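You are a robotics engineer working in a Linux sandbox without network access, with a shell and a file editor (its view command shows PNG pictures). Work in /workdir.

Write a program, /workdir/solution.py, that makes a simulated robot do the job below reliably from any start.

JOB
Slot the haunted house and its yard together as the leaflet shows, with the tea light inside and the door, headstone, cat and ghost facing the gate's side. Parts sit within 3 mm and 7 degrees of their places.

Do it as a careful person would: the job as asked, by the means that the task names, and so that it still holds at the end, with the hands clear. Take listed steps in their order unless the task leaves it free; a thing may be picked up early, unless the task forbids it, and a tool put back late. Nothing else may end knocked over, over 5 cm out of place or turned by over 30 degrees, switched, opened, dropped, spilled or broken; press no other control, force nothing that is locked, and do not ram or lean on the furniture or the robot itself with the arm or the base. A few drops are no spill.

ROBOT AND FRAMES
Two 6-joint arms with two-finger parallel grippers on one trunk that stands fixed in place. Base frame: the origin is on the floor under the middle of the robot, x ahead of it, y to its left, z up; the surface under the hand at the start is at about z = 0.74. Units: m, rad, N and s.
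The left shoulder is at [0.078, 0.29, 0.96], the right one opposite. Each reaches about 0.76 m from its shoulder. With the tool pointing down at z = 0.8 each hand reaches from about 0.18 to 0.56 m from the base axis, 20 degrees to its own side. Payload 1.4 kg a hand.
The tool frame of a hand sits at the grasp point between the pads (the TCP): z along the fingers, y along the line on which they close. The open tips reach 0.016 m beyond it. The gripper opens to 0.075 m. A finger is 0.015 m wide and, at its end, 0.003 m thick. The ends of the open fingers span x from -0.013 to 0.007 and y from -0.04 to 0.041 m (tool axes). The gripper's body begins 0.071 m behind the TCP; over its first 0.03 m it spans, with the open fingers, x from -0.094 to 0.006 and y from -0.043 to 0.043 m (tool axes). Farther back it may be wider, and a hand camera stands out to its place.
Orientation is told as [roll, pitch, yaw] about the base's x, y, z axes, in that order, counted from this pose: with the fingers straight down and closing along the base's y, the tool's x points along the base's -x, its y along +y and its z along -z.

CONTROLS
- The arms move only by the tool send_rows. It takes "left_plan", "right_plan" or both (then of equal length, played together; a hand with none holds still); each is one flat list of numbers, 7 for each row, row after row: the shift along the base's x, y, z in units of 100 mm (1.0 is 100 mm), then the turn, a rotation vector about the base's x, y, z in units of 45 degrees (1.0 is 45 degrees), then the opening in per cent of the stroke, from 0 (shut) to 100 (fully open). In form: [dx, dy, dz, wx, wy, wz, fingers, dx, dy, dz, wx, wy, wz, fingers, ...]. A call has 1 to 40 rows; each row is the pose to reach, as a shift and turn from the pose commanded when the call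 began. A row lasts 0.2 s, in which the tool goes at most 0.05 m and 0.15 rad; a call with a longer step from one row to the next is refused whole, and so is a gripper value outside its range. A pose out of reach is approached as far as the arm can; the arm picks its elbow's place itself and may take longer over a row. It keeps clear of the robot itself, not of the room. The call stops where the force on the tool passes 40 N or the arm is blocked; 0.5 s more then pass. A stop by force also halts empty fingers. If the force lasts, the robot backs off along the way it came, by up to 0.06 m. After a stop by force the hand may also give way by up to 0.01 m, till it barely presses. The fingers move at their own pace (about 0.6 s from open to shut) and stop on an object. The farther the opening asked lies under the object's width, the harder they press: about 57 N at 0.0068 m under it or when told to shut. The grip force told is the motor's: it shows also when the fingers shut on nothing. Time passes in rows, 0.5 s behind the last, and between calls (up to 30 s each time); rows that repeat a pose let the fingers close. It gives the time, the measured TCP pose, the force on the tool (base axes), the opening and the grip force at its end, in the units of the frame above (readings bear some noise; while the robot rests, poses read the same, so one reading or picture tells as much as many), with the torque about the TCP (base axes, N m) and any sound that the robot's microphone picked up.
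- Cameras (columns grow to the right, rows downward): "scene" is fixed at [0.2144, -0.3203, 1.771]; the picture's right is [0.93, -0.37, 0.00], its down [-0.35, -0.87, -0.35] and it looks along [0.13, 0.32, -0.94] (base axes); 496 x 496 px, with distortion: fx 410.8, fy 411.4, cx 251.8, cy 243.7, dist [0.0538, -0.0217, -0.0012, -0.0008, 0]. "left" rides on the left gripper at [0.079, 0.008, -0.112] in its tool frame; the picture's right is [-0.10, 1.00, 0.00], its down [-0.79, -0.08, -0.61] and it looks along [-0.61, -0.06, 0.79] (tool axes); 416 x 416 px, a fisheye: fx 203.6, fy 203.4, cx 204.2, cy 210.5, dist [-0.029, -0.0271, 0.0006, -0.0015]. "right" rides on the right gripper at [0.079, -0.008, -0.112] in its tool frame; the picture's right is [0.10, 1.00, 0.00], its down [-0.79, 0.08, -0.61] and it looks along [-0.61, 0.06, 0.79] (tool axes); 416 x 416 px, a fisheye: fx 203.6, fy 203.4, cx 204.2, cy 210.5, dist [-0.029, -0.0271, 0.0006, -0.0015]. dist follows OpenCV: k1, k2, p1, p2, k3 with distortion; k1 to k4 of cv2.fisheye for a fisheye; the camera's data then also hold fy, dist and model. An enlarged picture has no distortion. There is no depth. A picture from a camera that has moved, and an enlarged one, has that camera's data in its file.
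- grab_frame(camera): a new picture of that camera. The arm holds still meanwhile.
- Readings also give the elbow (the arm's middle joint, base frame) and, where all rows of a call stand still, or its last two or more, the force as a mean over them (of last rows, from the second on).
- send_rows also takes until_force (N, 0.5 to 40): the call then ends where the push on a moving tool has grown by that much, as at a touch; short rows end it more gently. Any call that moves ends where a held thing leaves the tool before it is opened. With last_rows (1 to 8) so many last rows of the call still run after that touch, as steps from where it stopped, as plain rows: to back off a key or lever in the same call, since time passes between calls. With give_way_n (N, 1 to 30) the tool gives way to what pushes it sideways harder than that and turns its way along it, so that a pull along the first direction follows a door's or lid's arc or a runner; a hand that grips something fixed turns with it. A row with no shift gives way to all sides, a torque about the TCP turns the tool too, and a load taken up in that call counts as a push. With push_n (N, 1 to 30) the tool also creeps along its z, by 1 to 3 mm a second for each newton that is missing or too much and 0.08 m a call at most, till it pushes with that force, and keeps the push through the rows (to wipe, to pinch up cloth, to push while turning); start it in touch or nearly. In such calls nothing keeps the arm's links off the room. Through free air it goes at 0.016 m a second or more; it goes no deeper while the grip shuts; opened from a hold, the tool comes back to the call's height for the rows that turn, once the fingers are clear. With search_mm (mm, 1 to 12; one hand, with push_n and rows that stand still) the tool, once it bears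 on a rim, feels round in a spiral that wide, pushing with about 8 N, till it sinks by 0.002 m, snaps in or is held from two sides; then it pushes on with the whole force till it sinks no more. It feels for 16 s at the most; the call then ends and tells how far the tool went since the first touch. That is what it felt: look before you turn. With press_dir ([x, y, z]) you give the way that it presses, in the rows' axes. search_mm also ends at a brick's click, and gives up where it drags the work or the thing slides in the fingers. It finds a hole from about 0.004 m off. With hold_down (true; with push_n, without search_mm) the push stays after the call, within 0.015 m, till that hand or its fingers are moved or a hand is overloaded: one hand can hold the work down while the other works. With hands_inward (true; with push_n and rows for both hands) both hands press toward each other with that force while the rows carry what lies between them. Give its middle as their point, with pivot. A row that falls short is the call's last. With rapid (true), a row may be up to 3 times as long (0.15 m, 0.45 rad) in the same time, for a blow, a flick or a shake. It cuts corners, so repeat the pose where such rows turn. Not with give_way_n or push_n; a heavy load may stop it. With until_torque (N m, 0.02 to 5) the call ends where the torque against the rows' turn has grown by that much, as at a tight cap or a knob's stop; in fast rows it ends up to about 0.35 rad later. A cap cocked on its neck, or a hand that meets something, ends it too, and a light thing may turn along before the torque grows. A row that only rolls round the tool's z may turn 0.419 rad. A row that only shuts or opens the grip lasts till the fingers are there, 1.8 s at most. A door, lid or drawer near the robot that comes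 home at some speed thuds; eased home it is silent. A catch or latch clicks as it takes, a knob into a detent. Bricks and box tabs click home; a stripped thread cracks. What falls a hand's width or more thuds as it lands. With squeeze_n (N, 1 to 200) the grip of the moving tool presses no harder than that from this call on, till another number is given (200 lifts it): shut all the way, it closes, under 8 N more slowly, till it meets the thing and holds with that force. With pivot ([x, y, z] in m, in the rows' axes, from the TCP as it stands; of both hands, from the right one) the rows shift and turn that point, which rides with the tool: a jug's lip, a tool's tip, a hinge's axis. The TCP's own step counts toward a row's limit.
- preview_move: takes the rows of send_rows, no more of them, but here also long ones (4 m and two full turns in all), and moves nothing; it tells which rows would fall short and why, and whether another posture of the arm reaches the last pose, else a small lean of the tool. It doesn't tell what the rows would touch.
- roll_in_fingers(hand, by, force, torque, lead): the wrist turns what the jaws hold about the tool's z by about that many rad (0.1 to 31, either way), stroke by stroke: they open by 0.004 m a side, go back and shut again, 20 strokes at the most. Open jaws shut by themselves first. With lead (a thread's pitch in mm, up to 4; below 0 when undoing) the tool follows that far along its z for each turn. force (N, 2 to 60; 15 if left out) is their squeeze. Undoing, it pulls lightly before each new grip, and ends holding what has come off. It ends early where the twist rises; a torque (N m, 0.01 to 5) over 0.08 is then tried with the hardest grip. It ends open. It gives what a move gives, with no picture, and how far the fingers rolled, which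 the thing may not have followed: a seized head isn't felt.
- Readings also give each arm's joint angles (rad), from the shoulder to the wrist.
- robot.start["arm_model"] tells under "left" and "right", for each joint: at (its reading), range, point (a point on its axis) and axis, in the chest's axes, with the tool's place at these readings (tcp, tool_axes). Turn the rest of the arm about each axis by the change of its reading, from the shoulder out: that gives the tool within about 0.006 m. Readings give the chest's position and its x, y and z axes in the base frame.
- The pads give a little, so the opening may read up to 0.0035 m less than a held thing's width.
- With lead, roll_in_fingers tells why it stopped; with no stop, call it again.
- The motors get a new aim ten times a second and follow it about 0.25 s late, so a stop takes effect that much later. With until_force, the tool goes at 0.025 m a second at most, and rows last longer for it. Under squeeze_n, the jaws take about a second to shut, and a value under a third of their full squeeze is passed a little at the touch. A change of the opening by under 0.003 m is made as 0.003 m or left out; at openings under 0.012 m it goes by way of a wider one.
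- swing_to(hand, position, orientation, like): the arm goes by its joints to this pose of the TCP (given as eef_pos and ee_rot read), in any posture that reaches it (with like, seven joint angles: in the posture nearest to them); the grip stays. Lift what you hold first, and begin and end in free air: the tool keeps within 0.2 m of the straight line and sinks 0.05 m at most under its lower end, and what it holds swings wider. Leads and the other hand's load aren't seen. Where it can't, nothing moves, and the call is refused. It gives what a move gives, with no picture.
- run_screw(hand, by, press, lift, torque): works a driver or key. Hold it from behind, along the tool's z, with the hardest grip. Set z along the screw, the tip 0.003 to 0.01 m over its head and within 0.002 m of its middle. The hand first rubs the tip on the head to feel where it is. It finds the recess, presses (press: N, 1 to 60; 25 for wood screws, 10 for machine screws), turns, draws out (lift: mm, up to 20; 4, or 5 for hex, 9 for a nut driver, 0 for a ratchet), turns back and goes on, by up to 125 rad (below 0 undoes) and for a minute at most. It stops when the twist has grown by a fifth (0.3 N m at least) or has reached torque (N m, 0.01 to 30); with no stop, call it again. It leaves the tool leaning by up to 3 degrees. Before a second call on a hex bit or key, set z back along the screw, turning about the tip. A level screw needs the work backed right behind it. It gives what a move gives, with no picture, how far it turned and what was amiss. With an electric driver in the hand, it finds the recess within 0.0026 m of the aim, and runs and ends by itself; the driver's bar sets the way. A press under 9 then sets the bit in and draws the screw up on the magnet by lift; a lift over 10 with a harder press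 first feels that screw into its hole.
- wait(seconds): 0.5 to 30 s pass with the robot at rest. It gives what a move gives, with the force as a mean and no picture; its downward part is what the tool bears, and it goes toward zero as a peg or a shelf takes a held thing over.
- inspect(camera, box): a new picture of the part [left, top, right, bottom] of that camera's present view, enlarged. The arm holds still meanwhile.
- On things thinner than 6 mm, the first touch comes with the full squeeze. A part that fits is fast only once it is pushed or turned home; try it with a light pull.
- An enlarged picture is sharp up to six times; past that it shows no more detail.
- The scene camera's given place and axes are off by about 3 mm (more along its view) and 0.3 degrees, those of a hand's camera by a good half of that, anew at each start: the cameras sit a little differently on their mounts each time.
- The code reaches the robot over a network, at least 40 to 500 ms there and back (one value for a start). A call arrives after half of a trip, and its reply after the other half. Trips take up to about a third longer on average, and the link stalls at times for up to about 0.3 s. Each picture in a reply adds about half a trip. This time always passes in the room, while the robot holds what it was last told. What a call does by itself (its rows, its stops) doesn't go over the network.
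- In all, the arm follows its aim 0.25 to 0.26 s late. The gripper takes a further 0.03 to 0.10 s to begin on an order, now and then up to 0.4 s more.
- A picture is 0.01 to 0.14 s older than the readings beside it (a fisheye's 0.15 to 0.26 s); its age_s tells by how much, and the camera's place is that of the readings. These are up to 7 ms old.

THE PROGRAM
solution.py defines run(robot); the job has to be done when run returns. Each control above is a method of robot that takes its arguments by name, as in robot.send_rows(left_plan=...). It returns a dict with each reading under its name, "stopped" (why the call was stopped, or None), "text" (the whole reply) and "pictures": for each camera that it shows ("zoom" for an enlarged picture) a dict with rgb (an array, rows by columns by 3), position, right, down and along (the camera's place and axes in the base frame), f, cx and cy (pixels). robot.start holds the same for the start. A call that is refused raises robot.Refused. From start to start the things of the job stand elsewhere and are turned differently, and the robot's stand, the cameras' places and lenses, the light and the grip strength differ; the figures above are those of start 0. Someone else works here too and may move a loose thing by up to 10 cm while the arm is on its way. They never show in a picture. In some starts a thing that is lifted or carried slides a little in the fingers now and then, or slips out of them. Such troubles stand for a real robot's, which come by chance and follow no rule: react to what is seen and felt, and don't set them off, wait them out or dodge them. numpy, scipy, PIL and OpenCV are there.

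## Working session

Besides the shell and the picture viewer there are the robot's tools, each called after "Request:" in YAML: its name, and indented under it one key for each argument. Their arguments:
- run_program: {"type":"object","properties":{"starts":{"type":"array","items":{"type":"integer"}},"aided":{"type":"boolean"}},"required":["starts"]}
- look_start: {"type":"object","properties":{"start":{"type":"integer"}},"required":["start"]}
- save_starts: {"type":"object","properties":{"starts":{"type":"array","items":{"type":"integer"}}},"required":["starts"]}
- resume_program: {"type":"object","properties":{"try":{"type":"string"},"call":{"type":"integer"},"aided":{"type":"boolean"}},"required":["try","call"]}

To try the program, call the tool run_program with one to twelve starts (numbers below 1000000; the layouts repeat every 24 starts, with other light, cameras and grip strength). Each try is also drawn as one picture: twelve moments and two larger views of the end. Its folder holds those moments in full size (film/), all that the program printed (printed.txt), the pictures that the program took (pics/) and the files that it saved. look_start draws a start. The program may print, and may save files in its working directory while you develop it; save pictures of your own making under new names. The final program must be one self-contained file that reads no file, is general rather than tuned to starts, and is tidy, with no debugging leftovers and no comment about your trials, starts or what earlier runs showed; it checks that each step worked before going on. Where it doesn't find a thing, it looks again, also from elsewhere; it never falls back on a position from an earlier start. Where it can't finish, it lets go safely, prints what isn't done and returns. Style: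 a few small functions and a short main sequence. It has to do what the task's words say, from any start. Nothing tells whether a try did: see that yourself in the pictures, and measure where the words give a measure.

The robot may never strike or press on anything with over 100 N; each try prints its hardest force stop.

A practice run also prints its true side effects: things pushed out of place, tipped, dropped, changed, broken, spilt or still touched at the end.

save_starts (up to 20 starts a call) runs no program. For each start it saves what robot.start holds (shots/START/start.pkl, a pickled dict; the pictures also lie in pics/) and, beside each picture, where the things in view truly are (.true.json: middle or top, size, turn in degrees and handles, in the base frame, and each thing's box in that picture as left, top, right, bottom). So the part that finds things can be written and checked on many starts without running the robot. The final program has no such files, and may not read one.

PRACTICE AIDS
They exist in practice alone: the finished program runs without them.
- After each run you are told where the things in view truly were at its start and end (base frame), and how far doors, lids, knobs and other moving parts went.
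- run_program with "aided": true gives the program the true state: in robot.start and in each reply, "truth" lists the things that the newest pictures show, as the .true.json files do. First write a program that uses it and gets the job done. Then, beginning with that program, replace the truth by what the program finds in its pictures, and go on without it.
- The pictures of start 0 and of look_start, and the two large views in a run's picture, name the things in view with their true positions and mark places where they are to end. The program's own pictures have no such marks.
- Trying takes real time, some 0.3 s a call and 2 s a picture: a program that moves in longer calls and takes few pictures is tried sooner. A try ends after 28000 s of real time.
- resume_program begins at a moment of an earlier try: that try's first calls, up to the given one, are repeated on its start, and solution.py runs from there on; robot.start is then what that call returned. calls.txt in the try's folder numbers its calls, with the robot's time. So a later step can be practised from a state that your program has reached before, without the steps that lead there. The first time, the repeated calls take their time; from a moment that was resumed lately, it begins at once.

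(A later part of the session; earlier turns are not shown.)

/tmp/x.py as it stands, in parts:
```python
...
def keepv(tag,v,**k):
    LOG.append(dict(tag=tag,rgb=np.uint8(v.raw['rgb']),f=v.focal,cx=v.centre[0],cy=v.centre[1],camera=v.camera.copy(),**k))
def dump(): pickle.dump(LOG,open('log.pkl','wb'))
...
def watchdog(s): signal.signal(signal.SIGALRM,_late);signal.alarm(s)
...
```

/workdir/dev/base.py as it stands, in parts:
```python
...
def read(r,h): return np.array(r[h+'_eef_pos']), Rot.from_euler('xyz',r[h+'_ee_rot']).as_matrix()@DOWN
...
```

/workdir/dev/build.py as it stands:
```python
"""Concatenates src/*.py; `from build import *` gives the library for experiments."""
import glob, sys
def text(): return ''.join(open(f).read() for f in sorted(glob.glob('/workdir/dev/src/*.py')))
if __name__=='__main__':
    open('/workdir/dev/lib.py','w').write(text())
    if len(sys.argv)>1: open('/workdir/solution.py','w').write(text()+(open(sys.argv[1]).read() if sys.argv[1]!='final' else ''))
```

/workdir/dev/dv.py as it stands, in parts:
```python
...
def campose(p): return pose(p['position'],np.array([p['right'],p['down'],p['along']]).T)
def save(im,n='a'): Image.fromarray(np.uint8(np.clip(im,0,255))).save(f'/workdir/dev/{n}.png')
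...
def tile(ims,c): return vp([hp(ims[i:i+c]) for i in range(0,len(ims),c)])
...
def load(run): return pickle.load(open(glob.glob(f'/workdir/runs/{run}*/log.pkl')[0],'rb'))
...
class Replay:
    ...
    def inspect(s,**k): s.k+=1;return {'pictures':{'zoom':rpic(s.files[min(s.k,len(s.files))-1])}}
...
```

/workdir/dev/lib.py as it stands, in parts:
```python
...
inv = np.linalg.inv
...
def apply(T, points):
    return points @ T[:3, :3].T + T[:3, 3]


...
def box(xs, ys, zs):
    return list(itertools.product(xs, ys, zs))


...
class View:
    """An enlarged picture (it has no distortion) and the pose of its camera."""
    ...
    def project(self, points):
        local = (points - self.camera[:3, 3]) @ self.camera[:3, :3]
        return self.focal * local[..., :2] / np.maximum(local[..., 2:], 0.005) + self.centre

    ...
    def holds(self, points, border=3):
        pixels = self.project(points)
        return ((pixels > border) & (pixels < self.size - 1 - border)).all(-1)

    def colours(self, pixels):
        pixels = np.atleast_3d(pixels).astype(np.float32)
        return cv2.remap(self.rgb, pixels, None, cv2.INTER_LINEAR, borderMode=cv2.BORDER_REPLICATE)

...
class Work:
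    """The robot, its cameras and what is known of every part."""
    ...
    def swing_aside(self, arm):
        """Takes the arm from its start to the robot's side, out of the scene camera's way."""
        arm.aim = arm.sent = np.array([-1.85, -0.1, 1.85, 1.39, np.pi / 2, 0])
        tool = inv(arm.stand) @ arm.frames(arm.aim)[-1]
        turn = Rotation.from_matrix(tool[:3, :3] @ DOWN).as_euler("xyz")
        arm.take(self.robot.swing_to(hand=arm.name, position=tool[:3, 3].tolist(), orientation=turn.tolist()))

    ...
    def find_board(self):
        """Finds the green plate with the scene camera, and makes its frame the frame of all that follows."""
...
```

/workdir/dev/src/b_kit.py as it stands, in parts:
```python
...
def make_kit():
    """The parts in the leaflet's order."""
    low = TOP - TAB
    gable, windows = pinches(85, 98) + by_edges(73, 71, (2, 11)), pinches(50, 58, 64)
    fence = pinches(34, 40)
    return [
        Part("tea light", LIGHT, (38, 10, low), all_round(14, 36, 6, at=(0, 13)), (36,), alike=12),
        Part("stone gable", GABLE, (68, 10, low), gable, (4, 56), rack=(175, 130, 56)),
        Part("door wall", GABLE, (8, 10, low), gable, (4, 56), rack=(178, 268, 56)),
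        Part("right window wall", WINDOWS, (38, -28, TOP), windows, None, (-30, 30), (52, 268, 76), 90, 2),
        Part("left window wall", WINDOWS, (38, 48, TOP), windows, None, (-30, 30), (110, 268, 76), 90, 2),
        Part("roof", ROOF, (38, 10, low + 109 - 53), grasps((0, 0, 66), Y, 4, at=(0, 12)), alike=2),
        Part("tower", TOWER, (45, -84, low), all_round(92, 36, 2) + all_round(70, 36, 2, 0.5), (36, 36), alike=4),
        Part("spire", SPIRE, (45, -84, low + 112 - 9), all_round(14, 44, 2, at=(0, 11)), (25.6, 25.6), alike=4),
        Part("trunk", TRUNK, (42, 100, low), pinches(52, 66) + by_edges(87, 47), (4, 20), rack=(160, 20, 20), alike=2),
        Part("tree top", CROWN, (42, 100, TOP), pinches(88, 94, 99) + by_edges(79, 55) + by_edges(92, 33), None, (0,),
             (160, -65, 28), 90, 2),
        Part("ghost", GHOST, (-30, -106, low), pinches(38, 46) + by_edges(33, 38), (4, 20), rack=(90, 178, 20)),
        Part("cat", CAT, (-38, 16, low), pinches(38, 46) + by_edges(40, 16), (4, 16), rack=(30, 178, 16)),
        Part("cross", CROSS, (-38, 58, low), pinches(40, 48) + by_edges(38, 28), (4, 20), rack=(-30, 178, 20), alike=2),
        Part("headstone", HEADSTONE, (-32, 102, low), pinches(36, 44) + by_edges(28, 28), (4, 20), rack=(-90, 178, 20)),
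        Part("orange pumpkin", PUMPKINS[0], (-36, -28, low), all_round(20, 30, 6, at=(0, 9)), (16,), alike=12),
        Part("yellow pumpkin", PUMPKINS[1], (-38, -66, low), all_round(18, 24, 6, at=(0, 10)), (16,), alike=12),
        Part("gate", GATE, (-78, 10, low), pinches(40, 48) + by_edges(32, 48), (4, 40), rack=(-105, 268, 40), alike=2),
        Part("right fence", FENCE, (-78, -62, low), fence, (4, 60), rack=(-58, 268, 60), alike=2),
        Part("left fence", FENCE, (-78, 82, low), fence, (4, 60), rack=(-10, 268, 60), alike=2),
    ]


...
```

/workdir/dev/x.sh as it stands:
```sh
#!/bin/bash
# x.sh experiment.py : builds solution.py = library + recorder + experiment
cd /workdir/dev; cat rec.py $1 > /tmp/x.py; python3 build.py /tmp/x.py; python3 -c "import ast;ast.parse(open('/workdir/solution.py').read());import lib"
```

View /workdir/dev/a.png

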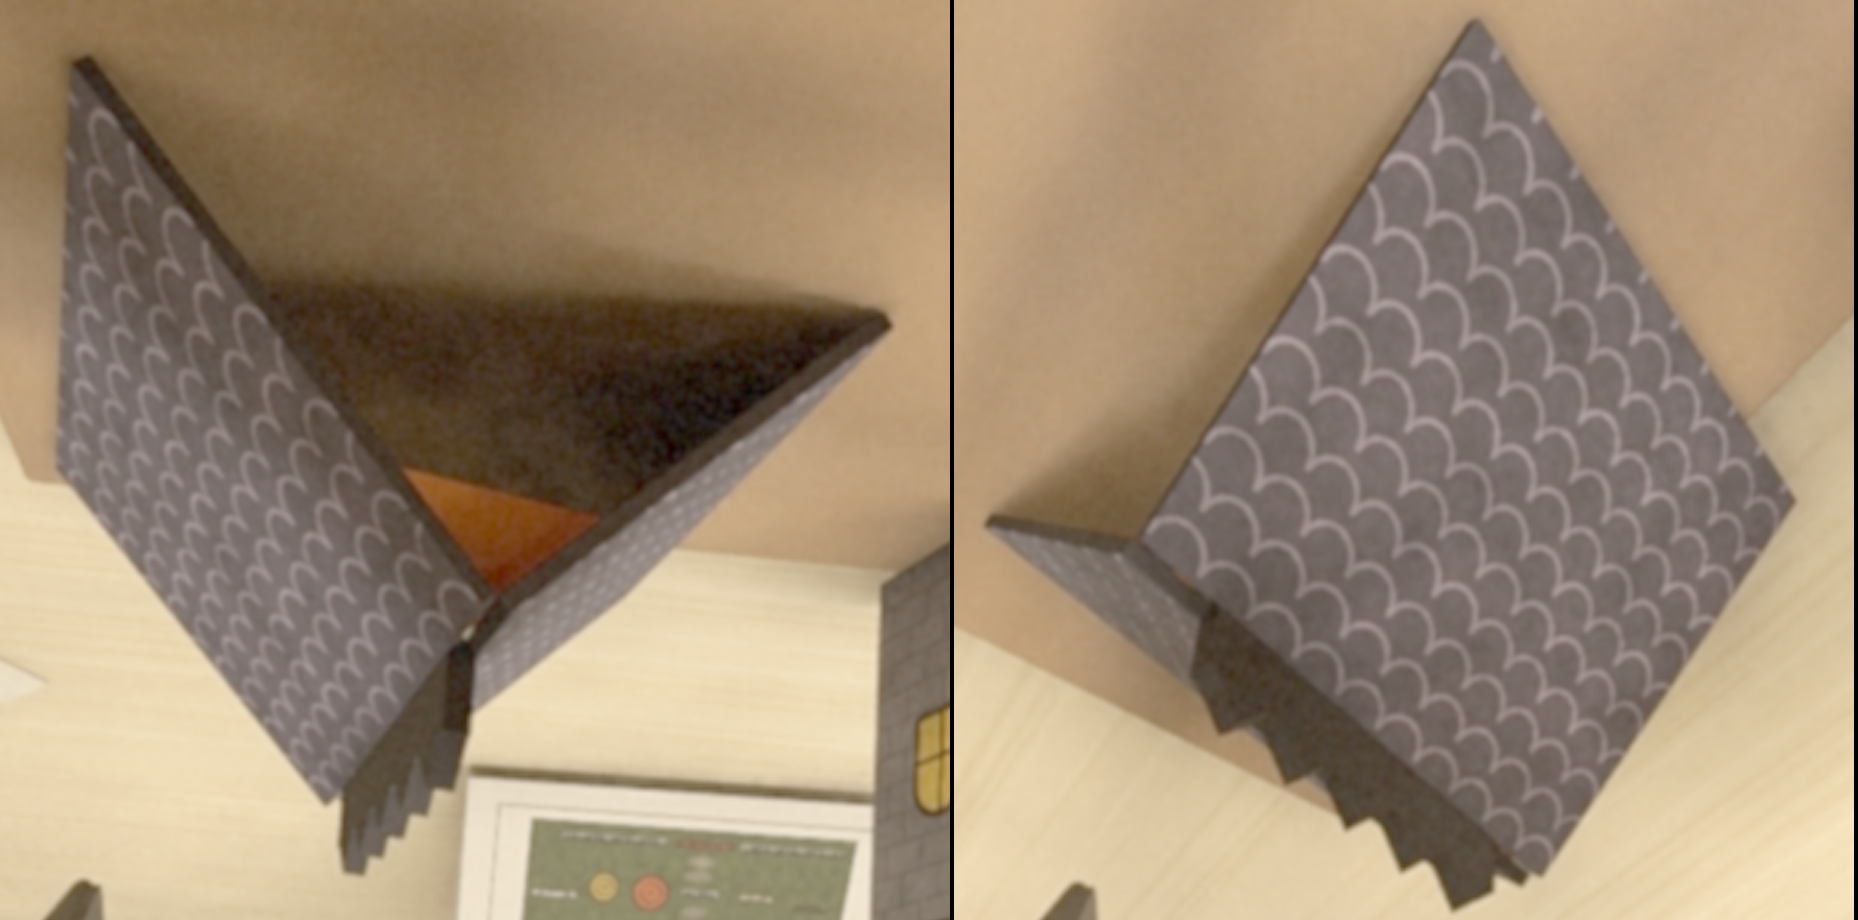

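```bash
cd /workdir/dev; python3 - <<'E'
s=open('src/b_kit.py').read()
s=s.replace("rack=(178, 268, 56)","rack=(175, 268, 56)")
open('src/b_kit.py','w').write(s)
E
cat > e11.py <<'E'
watchdog(90)
def run(robot):
    global W
    W=w=Work(robot)
    for a in w.arms: w.swing_aside(a)
    print(w.find_board(),inv(w.arms[0].stand)[:3,3])
    S=w.arms[0].stand
    pts=apply(S,np.array(box((.18,.76),(-.5,.4),(.75,))))
    loc=apply(inv(w.camera),pts);px=np.clip(loc[:,:2]/loc[:,2:]*w.lens['f']+[w.lens['cx'],w.lens['cy']],0,496)
    half=np.ptp(px,axis=0).max()/2;mid=np.clip((px.min(0)+px.max(0))/2,half,496-half)
    for i in (0,1):
        for j in (0,1):
            lo=mid-half+np.array([i,j])*(half-4);hi=lo+half+4
            p=robot.inspect(camera='scene',box=[int(v) for v in (*lo,*hi)])['pictures']['zoom']
            keepv('tile',View(p,w.camera),stand=S)
    dump()
E
./x.sh e11.py
```

```text
(no output)
```

Request:
run_program:
  starts: [2,3,4,5,7,11,13,14,17,18]

```text
start 2: the program ran to its end; ended at 7 s after 8 calls; force stops 0; side effects: none; picture: runs/018_start2/film.png
truly, at the start (base frame, m): door wall middle [0.668, 0.303, 0.802], turned -90.0 degrees; stone gable wall middle [0.668, 0.165, 0.802], turned -90.0 degrees; window wall middle [0.6, 0.303, 0.777], turned -90.0 degrees; window wall middle [0.542, 0.303, 0.777], turned -90.0 degrees; gabled roof middle [0.558, -0.339, 0.78], turned -88.0 degrees; square tower middle [0.724, -0.062, 0.796], turned 117.0 degrees; tower spire middle [0.543, -0.191, 0.779], turned -95.0 degrees; battery tea light middle [0.52, -0.25, 0.767], turned -90.0 degrees; tree trunk middle [0.652, 0.055, 0.798], turned -90.0 degrees; tree top middle [0.65, -0.03, 0.8], turned -90.0 degrees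; picket fence middle [0.48, 0.303, 0.768], turned -90.0 degrees; picket fence middle [0.432, 0.303, 0.768], turned -90.0 degrees; yard gate middle [0.385, 0.303, 0.775], turned -90.0 degrees; round headstone middle [0.4, 0.213, 0.77], turned -90.0 degrees; grave cross middle [0.46, 0.213, 0.773], turned -90.0 degrees; little ghost middle [0.58, 0.213, 0.773], turned -90.0 degrees
truly, at the end (base frame, m): door wall middle [0.668, 0.303, 0.802], turned -90.0 degrees; stone gable wall middle [0.668, 0.165, 0.802], turned -90.0 degrees; window wall middle [0.6, 0.303, 0.777], turned -90.0 degrees; window wall middle [0.542, 0.303, 0.777], turned -90.0 degrees; gabled roof middle [0.558, -0.339, 0.78], turned -88.0 degrees; square tower middle [0.724, -0.062, 0.796], turned 117.0 degrees; tower spire middle [0.543, -0.191, 0.779], turned -95.0 degrees; battery tea light middle [0.52, -0.25, 0.767], turned -90.0 degrees; tree trunk middle [0.652, 0.055, 0.798], turned -90.0 degrees; tree top middle [0.65, -0.03, 0.8], turned -90.0 degrees; picket fence middle [0.48, 0.303, 0.768], turned -90.0 degrees; picket fence middle [0.432, 0.303, 0.768], turned -90.0 degrees; yard gate middle [0.385, 0.303, 0.775], turned -90.0 degrees; round headstone middle [0.4, 0.213, 0.77], turned -90.0 degrees; grave cross middle [0.46, 0.213, 0.773], turned -90.0 degrees; little ghost middle [0.58, 0.213, 0.773], turned -90.0 degrees
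0.8855660557746887 [0.494 0.032 0.75 ]

start 3: the program ran to its end; ended at 10 s after 8 calls; force stops 0; side effects: none; picture: runs/018_start3/film.png
truly, at the start (base frame, m): door wall middle [0.618, 0.203, 0.802], turned -90.0 degrees; stone gable wall middle [0.618, 0.065, 0.802], turned -90.0 degrees; window wall middle [0.55, 0.203, 0.777], turned -90.0 degrees; window wall middle [0.492, 0.203, 0.777], turned -90.0 degrees; gabled roof middle [0.648, -0.309, 0.784], turned 81.0 degrees; square tower middle [0.697, 0.027, 0.796], turned 50.0 degrees; tower spire middle [0.47, -0.27, 0.779], turned -90.0 degrees; battery tea light middle [0.491, -0.33, 0.767], turned 136.0 degrees; tree trunk middle [0.603, -0.045, 0.798], turned -90.0 degrees; tree top middle [0.6, -0.13, 0.8], turned -90.0 degrees; picket fence middle [0.43, 0.203, 0.768], turned -90.0 degrees; picket fence middle [0.382, 0.203, 0.768], turned -90.0 degrees; yard gate middle [0.335, 0.203, 0.775], turned -90.0 degrees; round headstone middle [0.35, 0.113, 0.77], turned -90.0 degrees; grave cross middle [0.41, 0.113, 0.773], turned -90.0 degrees; little ghost middle [0.53, 0.113, 0.773], turned -90.0 degrees
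truly, at the end (base frame, m): door wall middle [0.618, 0.203, 0.802], turned -90.0 degrees; stone gable wall middle [0.618, 0.065, 0.802], turned -90.0 degrees; window wall middle [0.55, 0.203, 0.777], turned -90.0 degrees; window wall middle [0.492, 0.203, 0.777], turned -90.0 degrees; gabled roof middle [0.648, -0.309, 0.784], turned 81.0 degrees; square tower middle [0.697, 0.027, 0.796], turned 50.0 degrees; tower spire middle [0.47, -0.27, 0.779], turned -90.0 degrees; battery tea light middle [0.491, -0.33, 0.767], turned 136.0 degrees; tree trunk middle [0.603, -0.045, 0.798], turned -90.0 degrees; tree top middle [0.6, -0.13, 0.8], turned -90.0 degrees; picket fence middle [0.43, 0.203, 0.768], turned -90.0 degrees; picket fence middle [0.382, 0.203, 0.768], turned -90.0 degrees; yard gate middle [0.335, 0.203, 0.775], turned -90.0 degrees; round headstone middle [0.35, 0.113, 0.77], turned -90.0 degrees; grave cross middle [0.41, 0.113, 0.773], turned -90.0 degrees; little ghost middle [0.53, 0.113, 0.773], turned -90.0 degrees
0.8646884560585022 [ 0.436 -0.064  0.744]

start 4: the program ran to its end; ended at 9 s after 8 calls; force stops 0; side effects: none; picture: runs/018_start4/film.png
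truly, at the start (base frame, m): door wall middle [0.568, 0.303, 0.802], turned -90.0 degrees; stone gable wall middle [0.568, 0.165, 0.802], turned -90.0 degrees; window wall middle [0.5, 0.303, 0.777], turned -90.0 degrees; window wall middle [0.442, 0.303, 0.777], turned -90.0 degrees; gabled roof middle [0.53, -0.22, 0.784], turned -90.0 degrees; square tower middle [0.365, -0.399, 0.758], turned 107.0 degrees; tower spire middle [0.433, -0.184, 0.779], turned 6.0 degrees; battery tea light middle [0.42, -0.25, 0.767], turned -90.0 degrees; tree trunk middle [0.552, 0.055, 0.798], turned -90.0 degrees; tree top middle [0.55, -0.03, 0.8], turned -90.0 degrees; picket fence middle [0.38, 0.303, 0.768], turned -90.0 degrees; picket fence middle [0.332, 0.303, 0.768], turned -90.0 degrees; yard gate middle [0.285, 0.303, 0.775], turned -90.0 degrees; round headstone middle [0.3, 0.213, 0.77], turned -90.0 degrees; grave cross middle [0.36, 0.213, 0.773], turned -90.0 degrees; little ghost middle [0.48, 0.213, 0.773], turned -90.0 degrees
truly, at the end (base frame, m): door wall middle [0.568, 0.303, 0.802], turned -90.0 degrees; stone gable wall middle [0.568, 0.165, 0.802], turned -90.0 degrees; window wall middle [0.5, 0.303, 0.777], turned -90.0 degrees; window wall middle [0.442, 0.303, 0.777], turned -90.0 degrees; gabled roof middle [0.53, -0.22, 0.784], turned -90.0 degrees; square tower middle [0.365, -0.399, 0.758], turned 107.0 degrees; tower spire middle [0.433, -0.184, 0.779], turned 6.0 degrees; battery tea light middle [0.42, -0.25, 0.767], turned -90.0 degrees; tree trunk middle [0.552, 0.055, 0.798], turned -90.0 degrees; tree top middle [0.55, -0.03, 0.8], turned -90.0 degrees; picket fence middle [0.38, 0.303, 0.768], turned -90.0 degrees; picket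 fence middle [0.332, 0.303, 0.768], turned -90.0 degrees; yard gate middle [0.285, 0.303, 0.775], turned -90.0 degrees; round headstone middle [0.3, 0.213, 0.77], turned -90.0 degrees; grave cross middle [0.36, 0.213, 0.773], turned -90.0 degrees; little ghost middle [0.48, 0.213, 0.773], turned -90.0 degrees
0.8745579719543457 [0.394 0.039 0.754]

start 5: the program ran to its end; ended at 5 s after 8 calls; force stops 0; side effects: none; picture: runs/018_start5/film.png
truly, at the start (base frame, m): door wall middle [0.618, 0.253, 0.802], turned -90.0 degrees; stone gable wall middle [0.618, 0.115, 0.802], turned -90.0 degrees; window wall middle [0.55, 0.253, 0.777], turned -90.0 degrees; window wall middle [0.492, 0.253, 0.777], turned -90.0 degrees; gabled roof middle [0.646, -0.252, 0.784], turned -101.0 degrees; square tower middle [0.716, 0.019, 0.758], turned 13.0 degrees; tower spire middle [0.486, -0.226, 0.779], turned -54.0 degrees; battery tea light middle [0.47, -0.3, 0.767], turned -90.0 degrees; tree trunk middle [0.603, 0.005, 0.798], turned -90.0 degrees; tree top middle [0.6, -0.08, 0.8], turned -90.0 degrees; picket fence middle [0.43, 0.253, 0.768], turned -90.0 degrees; picket fence middle [0.382, 0.253, 0.768], turned -90.0 degrees; yard gate middle [0.335, 0.253, 0.775], turned -90.0 degrees; round headstone middle [0.35, 0.163, 0.77], turned -90.0 degrees; grave cross middle [0.41, 0.163, 0.773], turned -90.0 degrees; little ghost middle [0.53, 0.163, 0.773], turned -90.0 degrees
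truly, at the end (base frame, m): door wall middle [0.618, 0.253, 0.802], turned -90.0 degrees; stone gable wall middle [0.618, 0.115, 0.802], turned -90.0 degrees; window wall middle [0.55, 0.253, 0.777], turned -90.0 degrees; window wall middle [0.492, 0.253, 0.777], turned -90.0 degrees; gabled roof middle [0.646, -0.252, 0.784], turned -101.0 degrees; square tower middle [0.716, 0.019, 0.758], turned 13.0 degrees; tower spire middle [0.486, -0.226, 0.779], turned -54.0 degrees; battery tea light middle [0.47, -0.3, 0.767], turned -90.0 degrees; tree trunk middle [0.603, 0.005, 0.798], turned -90.0 degrees; tree top middle [0.6, -0.08, 0.8], turned -90.0 degrees; picket fence middle [0.43, 0.253, 0.768], turned -90.0 degrees; picket fence middle [0.382, 0.253, 0.768], turned -90.0 degrees; yard gate middle [0.335, 0.253, 0.775], turned -90.0 degrees; round headstone middle [0.35, 0.163, 0.77], turned -90.0 degrees; grave cross middle [0.41, 0.163, 0.773], turned -90.0 degrees; little ghost middle [0.53, 0.163, 0.773], turned -90.0 degrees
0.8840355277061462 [ 0.439 -0.011  0.749]

start 7: the program ran to its end; ended at 7 s after 8 calls; force stops 1, the hardest at 40 N; side effects: none; picture: runs/018_start7/film.png
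truly, at the start (base frame, m): door wall middle [0.518, 0.253, 0.802], turned -90.0 degrees; stone gable wall middle [0.518, 0.115, 0.802], turned -90.0 degrees; window wall middle [0.45, 0.253, 0.777], turned -90.0 degrees; window wall middle [0.392, 0.253, 0.777], turned -90.0 degrees; gabled roof middle [0.48, -0.27, 0.784], turned -90.0 degrees; square tower middle [0.413, -0.431, 0.758], turned 101.0 degrees; tower spire middle [0.388, -0.195, 0.779], turned -19.0 degrees; battery tea light middle [0.37, -0.3, 0.767], turned -90.0 degrees; tree trunk middle [0.502, 0.005, 0.798], turned -90.0 degrees; tree top middle [0.5, -0.08, 0.8], turned -90.0 degrees; picket fence middle [0.33, 0.253, 0.768], turned -90.0 degrees; picket fence middle [0.282, 0.253, 0.768], turned -90.0 degrees; yard gate middle [0.235, 0.253, 0.775], turned -90.0 degrees; round headstone middle [0.25, 0.163, 0.77], turned -90.0 degrees; grave cross middle [0.31, 0.163, 0.773], turned -90.0 degrees; little ghost middle [0.43, 0.163, 0.773], turned -90.0 degrees
truly, at the end (base frame, m): door wall middle [0.518, 0.253, 0.802], turned -90.0 degrees; stone gable wall middle [0.518, 0.115, 0.802], turned -90.0 degrees; window wall middle [0.45, 0.253, 0.777], turned -90.0 degrees; window wall middle [0.392, 0.253, 0.777], turned -90.0 degrees; gabled roof middle [0.48, -0.27, 0.784], turned -90.0 degrees; square tower middle [0.413, -0.431, 0.758], turned 101.0 degrees; tower spire middle [0.388, -0.195, 0.779], turned -19.0 degrees; battery tea light middle [0.37, -0.3, 0.767], turned -90.0 degrees; tree trunk middle [0.502, 0.005, 0.798], turned -90.0 degrees; tree top middle [0.5, -0.08, 0.8], turned -90.0 degrees; picket fence middle [0.33, 0.253, 0.768], turned -90.0 degrees; picket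 fence middle [0.282, 0.253, 0.768], turned -90.0 degrees; yard gate middle [0.235, 0.253, 0.775], turned -90.0 degrees; round headstone middle [0.25, 0.163, 0.77], turned -90.0 degrees; grave cross middle [0.31, 0.163, 0.773], turned -90.0 degrees; little ghost middle [0.43, 0.163, 0.773], turned -90.0 degrees
0.9144289493560791 [ 0.343 -0.009  0.746]

start 11: the program ran to its end; ended at 6 s after 8 calls; force stops 0; side effects: none; picture: runs/018_start11/film.png
truly, at the start (base frame, m): door wall middle [0.518, 0.153, 0.802], turned -90.0 degrees; stone gable wall middle [0.518, 0.015, 0.802], turned -90.0 degrees; window wall middle [0.45, 0.153, 0.777], turned -90.0 degrees; window wall middle [0.392, 0.153, 0.777], turned -90.0 degrees; gabled roof middle [0.564, -0.389, 0.782], turned -101.0 degrees; square tower middle [0.624, -0.099, 0.758], turned 118.0 degrees; tower spire middle [0.37, -0.32, 0.779], turned -90.0 degrees; battery tea light middle [0.37, -0.4, 0.767], turned -90.0 degrees; tree trunk middle [0.502, -0.095, 0.798], turned -90.0 degrees; tree top middle [0.5, -0.18, 0.8], turned -90.0 degrees; picket fence middle [0.33, 0.153, 0.768], turned -90.0 degrees; picket fence middle [0.282, 0.153, 0.768], turned -90.0 degrees; yard gate middle [0.235, 0.153, 0.775], turned -90.0 degrees; round headstone middle [0.25, 0.063, 0.77], turned -90.0 degrees; grave cross middle [0.31, 0.063, 0.773], turned -90.0 degrees; little ghost middle [0.43, 0.063, 0.773], turned -90.0 degrees
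truly, at the end (base frame, m): door wall middle [0.518, 0.153, 0.802], turned -90.0 degrees; stone gable wall middle [0.518, 0.015, 0.802], turned -90.0 degrees; window wall middle [0.45, 0.153, 0.777], turned -90.0 degrees; window wall middle [0.392, 0.153, 0.777], turned -90.0 degrees; gabled roof middle [0.564, -0.389, 0.782], turned -101.0 degrees; square tower middle [0.624, -0.099, 0.758], turned 118.0 degrees; tower spire middle [0.37, -0.32, 0.779], turned -90.0 degrees; battery tea light middle [0.37, -0.4, 0.767], turned -90.0 degrees; tree trunk middle [0.502, -0.095, 0.798], turned -90.0 degrees; tree top middle [0.5, -0.18, 0.8], turned -90.0 degrees; picket fence middle [0.33, 0.153, 0.768], turned -90.0 degrees; picket fence middle [0.282, 0.153, 0.768], turned -90.0 degrees; yard gate middle [0.235, 0.153, 0.775], turned -90.0 degrees; round headstone middle [0.25, 0.063, 0.77], turned -90.0 degrees; grave cross middle [0.31, 0.063, 0.773], turned -90.0 degrees; little ghost middle [0.43, 0.063, 0.773], turned -90.0 degrees
0.905328094959259 [ 0.339 -0.117  0.744]

start 13: the program ran to its end; ended at 9 s after 8 calls; force stops 1, the hardest at 40 N; side effects: none; picture: runs/018_start13/film.png
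truly, at the start (base frame, m): door wall middle [0.568, 0.303, 0.802], turned -90.0 degrees; stone gable wall middle [0.568, 0.165, 0.802], turned -90.0 degrees; window wall middle [0.5, 0.303, 0.777], turned -90.0 degrees; window wall middle [0.442, 0.303, 0.777], turned -90.0 degrees; gabled roof middle [0.59, -0.209, 0.78], turned -10.0 degrees; square tower middle [0.586, -0.111, 0.804], turned -176.0 degrees; tower spire middle [0.42, -0.17, 0.779], turned -90.0 degrees; battery tea light middle [0.439, -0.25, 0.767], turned -94.0 degrees; tree trunk middle [0.552, 0.055, 0.798], turned -90.0 degrees; tree top middle [0.55, -0.03, 0.8], turned -90.0 degrees; picket fence middle [0.38, 0.303, 0.768], turned -90.0 degrees; picket fence middle [0.332, 0.303, 0.768], turned -90.0 degrees; yard gate middle [0.285, 0.303, 0.775], turned -90.0 degrees; round headstone middle [0.3, 0.213, 0.77], turned -90.0 degrees; grave cross middle [0.36, 0.213, 0.773], turned -90.0 degrees; little ghost middle [0.48, 0.213, 0.773], turned -90.0 degrees
truly, at the end (base frame, m): door wall middle [0.568, 0.303, 0.802], turned -90.0 degrees; stone gable wall middle [0.568, 0.165, 0.802], turned -90.0 degrees; window wall middle [0.5, 0.303, 0.777], turned -90.0 degrees; window wall middle [0.442, 0.303, 0.777], turned -90.0 degrees; gabled roof middle [0.59, -0.209, 0.78], turned -10.0 degrees; square tower middle [0.586, -0.111, 0.804], turned -176.0 degrees; tower spire middle [0.42, -0.17, 0.779], turned -90.0 degrees; battery tea light middle [0.439, -0.25, 0.767], turned -94.0 degrees; tree trunk middle [0.552, 0.055, 0.798], turned -90.0 degrees; tree top middle [0.55, -0.03, 0.8], turned -90.0 degrees; picket fence middle [0.38, 0.303, 0.768], turned -90.0 degrees; picket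 fence middle [0.332, 0.303, 0.768], turned -90.0 degrees; yard gate middle [0.285, 0.303, 0.775], turned -90.0 degrees; round headstone middle [0.3, 0.213, 0.77], turned -90.0 degrees; grave cross middle [0.36, 0.213, 0.773], turned -90.0 degrees; little ghost middle [0.48, 0.213, 0.773], turned -90.0 degrees
0.9061117768287659 [0.392 0.04  0.75 ]

start 14: the program ran to its end; ended at 5 s after 8 calls; force stops 0; side effects: none; picture: runs/018_start14/film.png
truly, at the start (base frame, m): door wall middle [0.618, 0.303, 0.802], turned -90.0 degrees; stone gable wall middle [0.618, 0.165, 0.802], turned -90.0 degrees; window wall middle [0.55, 0.303, 0.777], turned -90.0 degrees; window wall middle [0.492, 0.303, 0.777], turned -90.0 degrees; gabled roof middle [0.603, -0.251, 0.78], turned 89.0 degrees; square tower middle [0.719, 0.13, 0.796], turned 168.0 degrees; tower spire middle [0.462, -0.138, 0.779], turned -67.0 degrees; battery tea light middle [0.501, -0.263, 0.767], turned -3.0 degrees; tree trunk middle [0.602, 0.055, 0.798], turned -90.0 degrees; tree top middle [0.6, -0.03, 0.8], turned -90.0 degrees; picket fence middle [0.43, 0.303, 0.768], turned -90.0 degrees; picket fence middle [0.382, 0.303, 0.768], turned -90.0 degrees; yard gate middle [0.335, 0.303, 0.775], turned -90.0 degrees; round headstone middle [0.35, 0.213, 0.77], turned -90.0 degrees; grave cross middle [0.41, 0.213, 0.773], turned -90.0 degrees; little ghost middle [0.53, 0.213, 0.773], turned -90.0 degrees
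truly, at the end (base frame, m): door wall middle [0.618, 0.303, 0.802], turned -90.0 degrees; stone gable wall middle [0.618, 0.165, 0.802], turned -90.0 degrees; window wall middle [0.55, 0.303, 0.777], turned -90.0 degrees; window wall middle [0.492, 0.303, 0.777], turned -90.0 degrees; gabled roof middle [0.603, -0.251, 0.78], turned 89.0 degrees; square tower middle [0.719, 0.13, 0.796], turned 168.0 degrees; tower spire middle [0.462, -0.138, 0.779], turned -67.0 degrees; battery tea light middle [0.501, -0.263, 0.767], turned -3.0 degrees; tree trunk middle [0.602, 0.055, 0.798], turned -90.0 degrees; tree top middle [0.6, -0.03, 0.8], turned -90.0 degrees; picket fence middle [0.43, 0.303, 0.768], turned -90.0 degrees; picket fence middle [0.382, 0.303, 0.768], turned -90.0 degrees; yard gate middle [0.335, 0.303, 0.775], turned -90.0 degrees; round headstone middle [0.35, 0.213, 0.77], turned -90.0 degrees; grave cross middle [0.41, 0.213, 0.773], turned -90.0 degrees; little ghost middle [0.53, 0.213, 0.773], turned -90.0 degrees
0.8780102729797363 [0.448 0.038 0.757]

start 17: the program ran to its end; ended at 8 s after 8 calls; force stops 1, the hardest at 40 N; side effects: none; picture: runs/018_start17/film.png
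truly, at the start (base frame, m): door wall middle [0.618, 0.303, 0.802], turned -90.0 degrees; stone gable wall middle [0.618, 0.165, 0.802], turned -90.0 degrees; window wall middle [0.55, 0.303, 0.777], turned -90.0 degrees; window wall middle [0.492, 0.303, 0.777], turned -90.0 degrees; gabled roof middle [0.549, -0.324, 0.78], turned 85.0 degrees; square tower middle [0.694, -0.085, 0.77], turned -96.0 degrees; tower spire middle [0.522, -0.15, 0.779], turned -172.0 degrees; battery tea light middle [0.462, -0.248, 0.767], turned -11.0 degrees; tree trunk middle [0.602, 0.055, 0.798], turned -90.0 degrees; tree top middle [0.6, -0.03, 0.8], turned -90.0 degrees; picket fence middle [0.43, 0.303, 0.768], turned -90.0 degrees; picket fence middle [0.382, 0.303, 0.768], turned -90.0 degrees; yard gate middle [0.335, 0.303, 0.775], turned -90.0 degrees; round headstone middle [0.35, 0.213, 0.77], turned -90.0 degrees; grave cross middle [0.41, 0.213, 0.773], turned -90.0 degrees; little ghost middle [0.53, 0.213, 0.773], turned -90.0 degrees
truly, at the end (base frame, m): door wall middle [0.618, 0.303, 0.802], turned -90.0 degrees; stone gable wall middle [0.618, 0.165, 0.802], turned -90.0 degrees; window wall middle [0.55, 0.303, 0.777], turned -90.0 degrees; window wall middle [0.492, 0.303, 0.777], turned -90.0 degrees; gabled roof middle [0.549, -0.324, 0.78], turned 85.0 degrees; square tower middle [0.694, -0.085, 0.77], turned -96.0 degrees; tower spire middle [0.522, -0.15, 0.779], turned -172.0 degrees; battery tea light middle [0.462, -0.248, 0.767], turned -11.0 degrees; tree trunk middle [0.602, 0.055, 0.798], turned -90.0 degrees; tree top middle [0.6, -0.03, 0.8], turned -90.0 degrees; picket fence middle [0.43, 0.303, 0.768], turned -90.0 degrees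; picket fence middle [0.382, 0.303, 0.768], turned -90.0 degrees; yard gate middle [0.335, 0.303, 0.775], turned -90.0 degrees; round headstone middle [0.35, 0.213, 0.77], turned -90.0 degrees; grave cross middle [0.41, 0.213, 0.773], turned -90.0 degrees; little ghost middle [0.53, 0.213, 0.773], turned -90.0 degrees
0.9000961184501648 [0.44  0.031 0.746]

start 18: the program ran to its end; ended at 5 s after 8 calls; force stops 0; side effects: none; picture: runs/018_start18/film.png
truly, at the start (base frame, m): door wall middle [0.518, 0.303, 0.802], turned -90.0 degrees; stone gable wall middle [0.518, 0.165, 0.802], turned -90.0 degrees; window wall middle [0.45, 0.303, 0.777], turned -90.0 degrees; window wall middle [0.392, 0.303, 0.777], turned -90.0 degrees; gabled roof middle [0.535, -0.161, 0.78], turned -41.0 degrees; square tower middle [0.622, 0.043, 0.758], turned -73.0 degrees; tower spire middle [0.365, -0.137, 0.779], turned -150.0 degrees; battery tea light middle [0.405, -0.256, 0.767], turned 5.0 degrees; tree trunk middle [0.502, 0.055, 0.798], turned -90.0 degrees; tree top middle [0.5, -0.03, 0.8], turned -90.0 degrees; picket fence middle [0.33, 0.303, 0.768], turned -90.0 degrees; picket fence middle [0.282, 0.303, 0.768], turned -90.0 degrees; yard gate middle [0.235, 0.303, 0.775], turned -90.0 degrees; round headstone middle [0.25, 0.213, 0.77], turned -90.0 degrees; grave cross middle [0.31, 0.213, 0.773], turned -90.0 degrees; little ghost middle [0.43, 0.213, 0.773], turned -90.0 degrees
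truly, at the end (base frame, m): door wall middle [0.518, 0.303, 0.802], turned -90.0 degrees; stone gable wall middle [0.518, 0.165, 0.802], turned -90.0 degrees; window wall middle [0.45, 0.303, 0.777], turned -90.0 degrees; window wall middle [0.392, 0.303, 0.777], turned -90.0 degrees; gabled roof middle [0.535, -0.161, 0.78], turned -41.0 degrees; square tower middle [0.622, 0.043, 0.758], turned -73.0 degrees; tower spire middle [0.365, -0.137, 0.779], turned -150.0 degrees; battery tea light middle [0.405, -0.256, 0.767], turned 5.0 degrees; tree trunk middle [0.502, 0.055, 0.798], turned -90.0 degrees; tree top middle [0.5, -0.03, 0.8], turned -90.0 degrees; picket fence middle [0.33, 0.303, 0.768], turned -90.0 degrees; picket fence middle [0.282, 0.303, 0.768], turned -90.0 degrees; yard gate middle [0.235, 0.303, 0.775], turned -90.0 degrees; round headstone middle [0.25, 0.213, 0.77], turned -90.0 degrees; grave cross middle [0.31, 0.213, 0.773], turned -90.0 degrees; little ghost middle [0.43, 0.213, 0.773], turned -90.0 degrees
0.7630402445793152 [0.35  0.047 0.747]
```

```bash
ls /workdir/runs | tail -11
```

```text
017_start0
018_start11
018_start13
018_start14
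018_start17
018_start18
018_start2
018_start3
018_start4
018_start5
018_start7
```

```bash
cd /workdir/runs; for s in 7 13 17; do cut -c1-330 018_start$s/calls.txt | head -4; done; ls 018_start7 018_start7/film; python3 - <<'E'
import pickle
for s in range(20):
    d=pickle.load(open(f'/workdir/shots/{s}/start.pkl','rb'));print(s,d['left_joint angles'],d['right_joint angles'],d['pictures']['scene']['position'],d['chest position'])
E
```

```text
1 2.5 s swing_to
2 4.8 s swing_to
3 5.0 s inspect
4 5.5 s inspect
1 2.5 s swing_to
2 4.1 s swing_to
3 4.6 s inspect
4 5.7 s inspect
1 2.4 s swing_to
2 4.5 s swing_to
3 4.8 s inspect
4 5.5 s inspect
018_start7:
calls.txt
film
film.png
log.pkl
pics
printed.txt
solution.py

018_start7/film:
00_0s.png
01_0s.png
02_0s.png
03_6s.png
04_6s.png
05_6s.png
06_6s.png
07_6s.png
08_6s.png
09_7s.png
10_7s.png
11_7s.png
0 [0.499, 0.213, 0.0, 1.445, 1.48, 1.566, 0.497] [0.504, 0.208, 0.0, 1.653, 1.274, 1.562, 0.503] [ 0.2144 -0.3203  1.771 ] [-0.0, 0.0002, 0.9599]
1 [0.684, 0.127, 0.0, 1.515, 1.485, 1.559, 0.681] [0.51, 0.216, 0.0, 1.496, 1.422, 1.564, 0.504] [0.2897 0.9893 1.595 ] [-0.0, 0.0, 0.96]
2 [-0.733, 0.08, 0.0, 1.806, 1.257, 1.59, -0.728] [0.579, 0.332, 0.0, 1.487, 1.306, 1.576, 0.574] [0.2012 0.6205 1.6553] [0.0002, -0.0, 0.9601]
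3 [0.325, 0.295, 0.0, 1.539, 1.295, 1.56, 0.325] [0.518, 0.23, 0.0, 1.623, 1.276, 1.557, 0.515] [ 0.2614 -0.3256  1.7546] [-0.0001, 0.0, 0.96]
4 [0.218, 0.279, 0.0, 1.56, 1.292, 1.583, 0.216] [0.792, 0.339, 0.0, 1.482, 1.307, 1.58, 0.789] [ 0.0803 -0.3977  2.1379] [-0.0, -0.0002, 0.9598]
5 [-0.691, 0.075, 0.0, 1.812, 1.251, 1.588, -0.688] [0.716, 0.194, 0.0, 1.431, 1.499, 1.578, 0.712] [0.2371 0.6641 1.64  ] [-0.0001, -0.0001, 0.9601]
6 [0.41, 0.051, 0.0, 1.67, 1.419, 1.559, 0.41] [0.764, 0.283, 0.0, 1.555, 1.29, 1.559, 0.761] [ 0.0278 -0.375   2.1557] [0.0, 0.0001, 0.96]
7 [0.471, 0.159, 0.0, 1.492, 1.482, 1.583, 0.468] [0.761, 0.274, 0.0, 1.566, 1.293, 1.578, 0.756] [0.1076 0.6389 1.4487] [0.0001, -0.0, 0.9602]
8 [0.309, 0.271, 0.0, 1.573, 1.281, 1.58, 0.309] [-0.454, 0.101, 0.0, 1.792, 1.257, 1.588, -0.45] [0.141  1.0394 1.5854] [-0.0001, 0.0, 0.9603]
9 [0.415, 0.075, 0.0, 1.545, 1.513, 1.56, 0.414] [0.56, 0.3, 0.0, 1.531, 1.293, 1.559, 0.557] [1.0000e-03 6.1730e-01 1.9084e+00] [0.0, -0.0001, 0.9601]
10 [0.335, 0.309, 0.0, 1.518, 1.3, 1.567, 0.333] [0.555, 0.293, 0.0, 1.546, 1.297, 1.56, 0.552] [0.2882 0.6932 1.4782] [-0.0, 0.0001, 0.9601]
11 [-0.496, 0.091, 0.0, 1.794, 1.258, 1.592, -0.49] [0.499, 0.199, 0.0, 1.662, 1.269, 1.559, 0.497] [-0.0527  0.2835  2.1841] [-0.0001, 0.0001, 0.9599]
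12 [0.281, 0.232, 0.0, 1.621, 1.279, 1.566, 0.281] [0.737, 0.232, 0.0, 1.433, 1.464, 1.56, 0.733] [0.4527 0.6073 1.6367] [-0.0002, 0.0001, 0.9599]
13 [0.211, 0.15, 0.0, 1.485, 1.501, 1.56, 0.211] [-0.367, 0.112, 0.0, 1.778, 1.26, 1.587, -0.36] [0.165  0.7194 1.3945] [-0.0, -0.0001, 0.9601]
14 [0.185, 0.096, 0.0, 1.777, 1.246, 1.567, 0.183] [-0.393, 0.106, 0.0, 1.784, 1.26, 1.583, -0.387] [0.3209 0.5126 1.6827] [-0.0001, 0.0, 0.9601]
15 [0.283, 0.234, 0.0, 1.618, 1.278, 1.566, 0.283] [-0.44, 0.101, 0.0, 1.782, 1.26, 1.588, -0.436] [ 0.3372 -0.3565  1.797 ] [-0.0002, -0.0, 0.96]
16 [0.497, 0.201, 0.0, 1.517, 1.412, 1.559, 0.499] [0.597, 0.363, 0.0, 1.449, 1.325, 1.569, 0.59] [0.3589 0.7423 1.4381] [-0.0, 0.0, 0.96]
17 [0.26, 0.204, 0.0, 1.655, 1.271, 1.56, 0.26] [0.737, 0.229, 0.0, 1.477, 1.428, 1.56, 0.731] [-0.0175  1.3405  1.8406] [-0.0001, -0.0001, 0.9599]
18 [0.192, 0.105, 0.0, 1.646, 1.365, 1.573, 0.188] [-0.325, 0.113, 0.0, 1.772, 1.267, 1.58, -0.321] [-0.2141  1.3086  1.7796] [-0.0001, -0.0, 0.9599]
19 [0.463, 0.147, 0.0, 1.484, 1.497, 1.581, 0.459] [-0.468, 0.098, 0.0, 1.789, 1.255, 1.593, -0.461] [-0.0555  0.8982  2.2143] [-0.0001, -0.0001, 0.9601]
```

View /workdir/runs/018_start7/film.png

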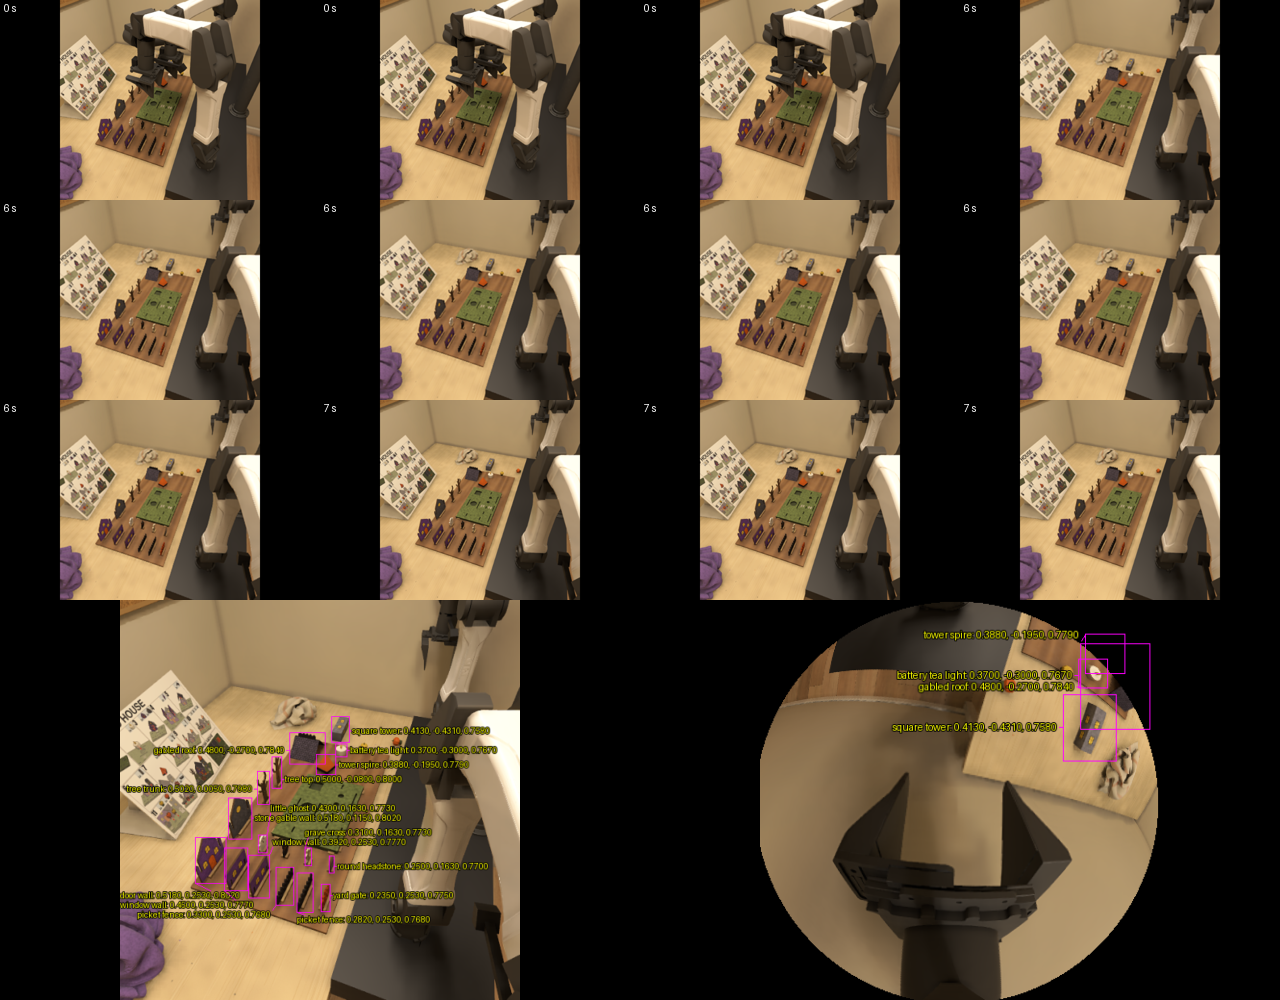

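```bash
cd /workdir/dev; cat > t.py <<'E'
from dv import *
ims=[]
for s in range(20):
    d=pickle.load(open(f'/workdir/shots/{s}/start.pkl','rb'));p=d['pictures']['scene']
    v=View(p,campose(p));ys,xs=np.meshgrid(np.arange(.9,-.9,-.005),np.arange(1.15,-.1,-.005))
    g=np.dstack([xs,ys,np.full_like(xs,.74)]);px=v.project(g);im=np.uint8(v.colours(px))*(v.holds(g))[...,None]
    im=np.ascontiguousarray(im)
    for y in(.6,-.6): im[::4,int((.9-y)/.005)]=(0,255,255)
    im[int((1.15-.8)/.005),::4]=(0,255,255)
    cv2.putText(im,str(s),(3,15),0,.6,(255,255,255),1);ims.append(im)
save(tile(ims,4))
E
timeout 100 python3 t.py
```

```text
(no output)
```

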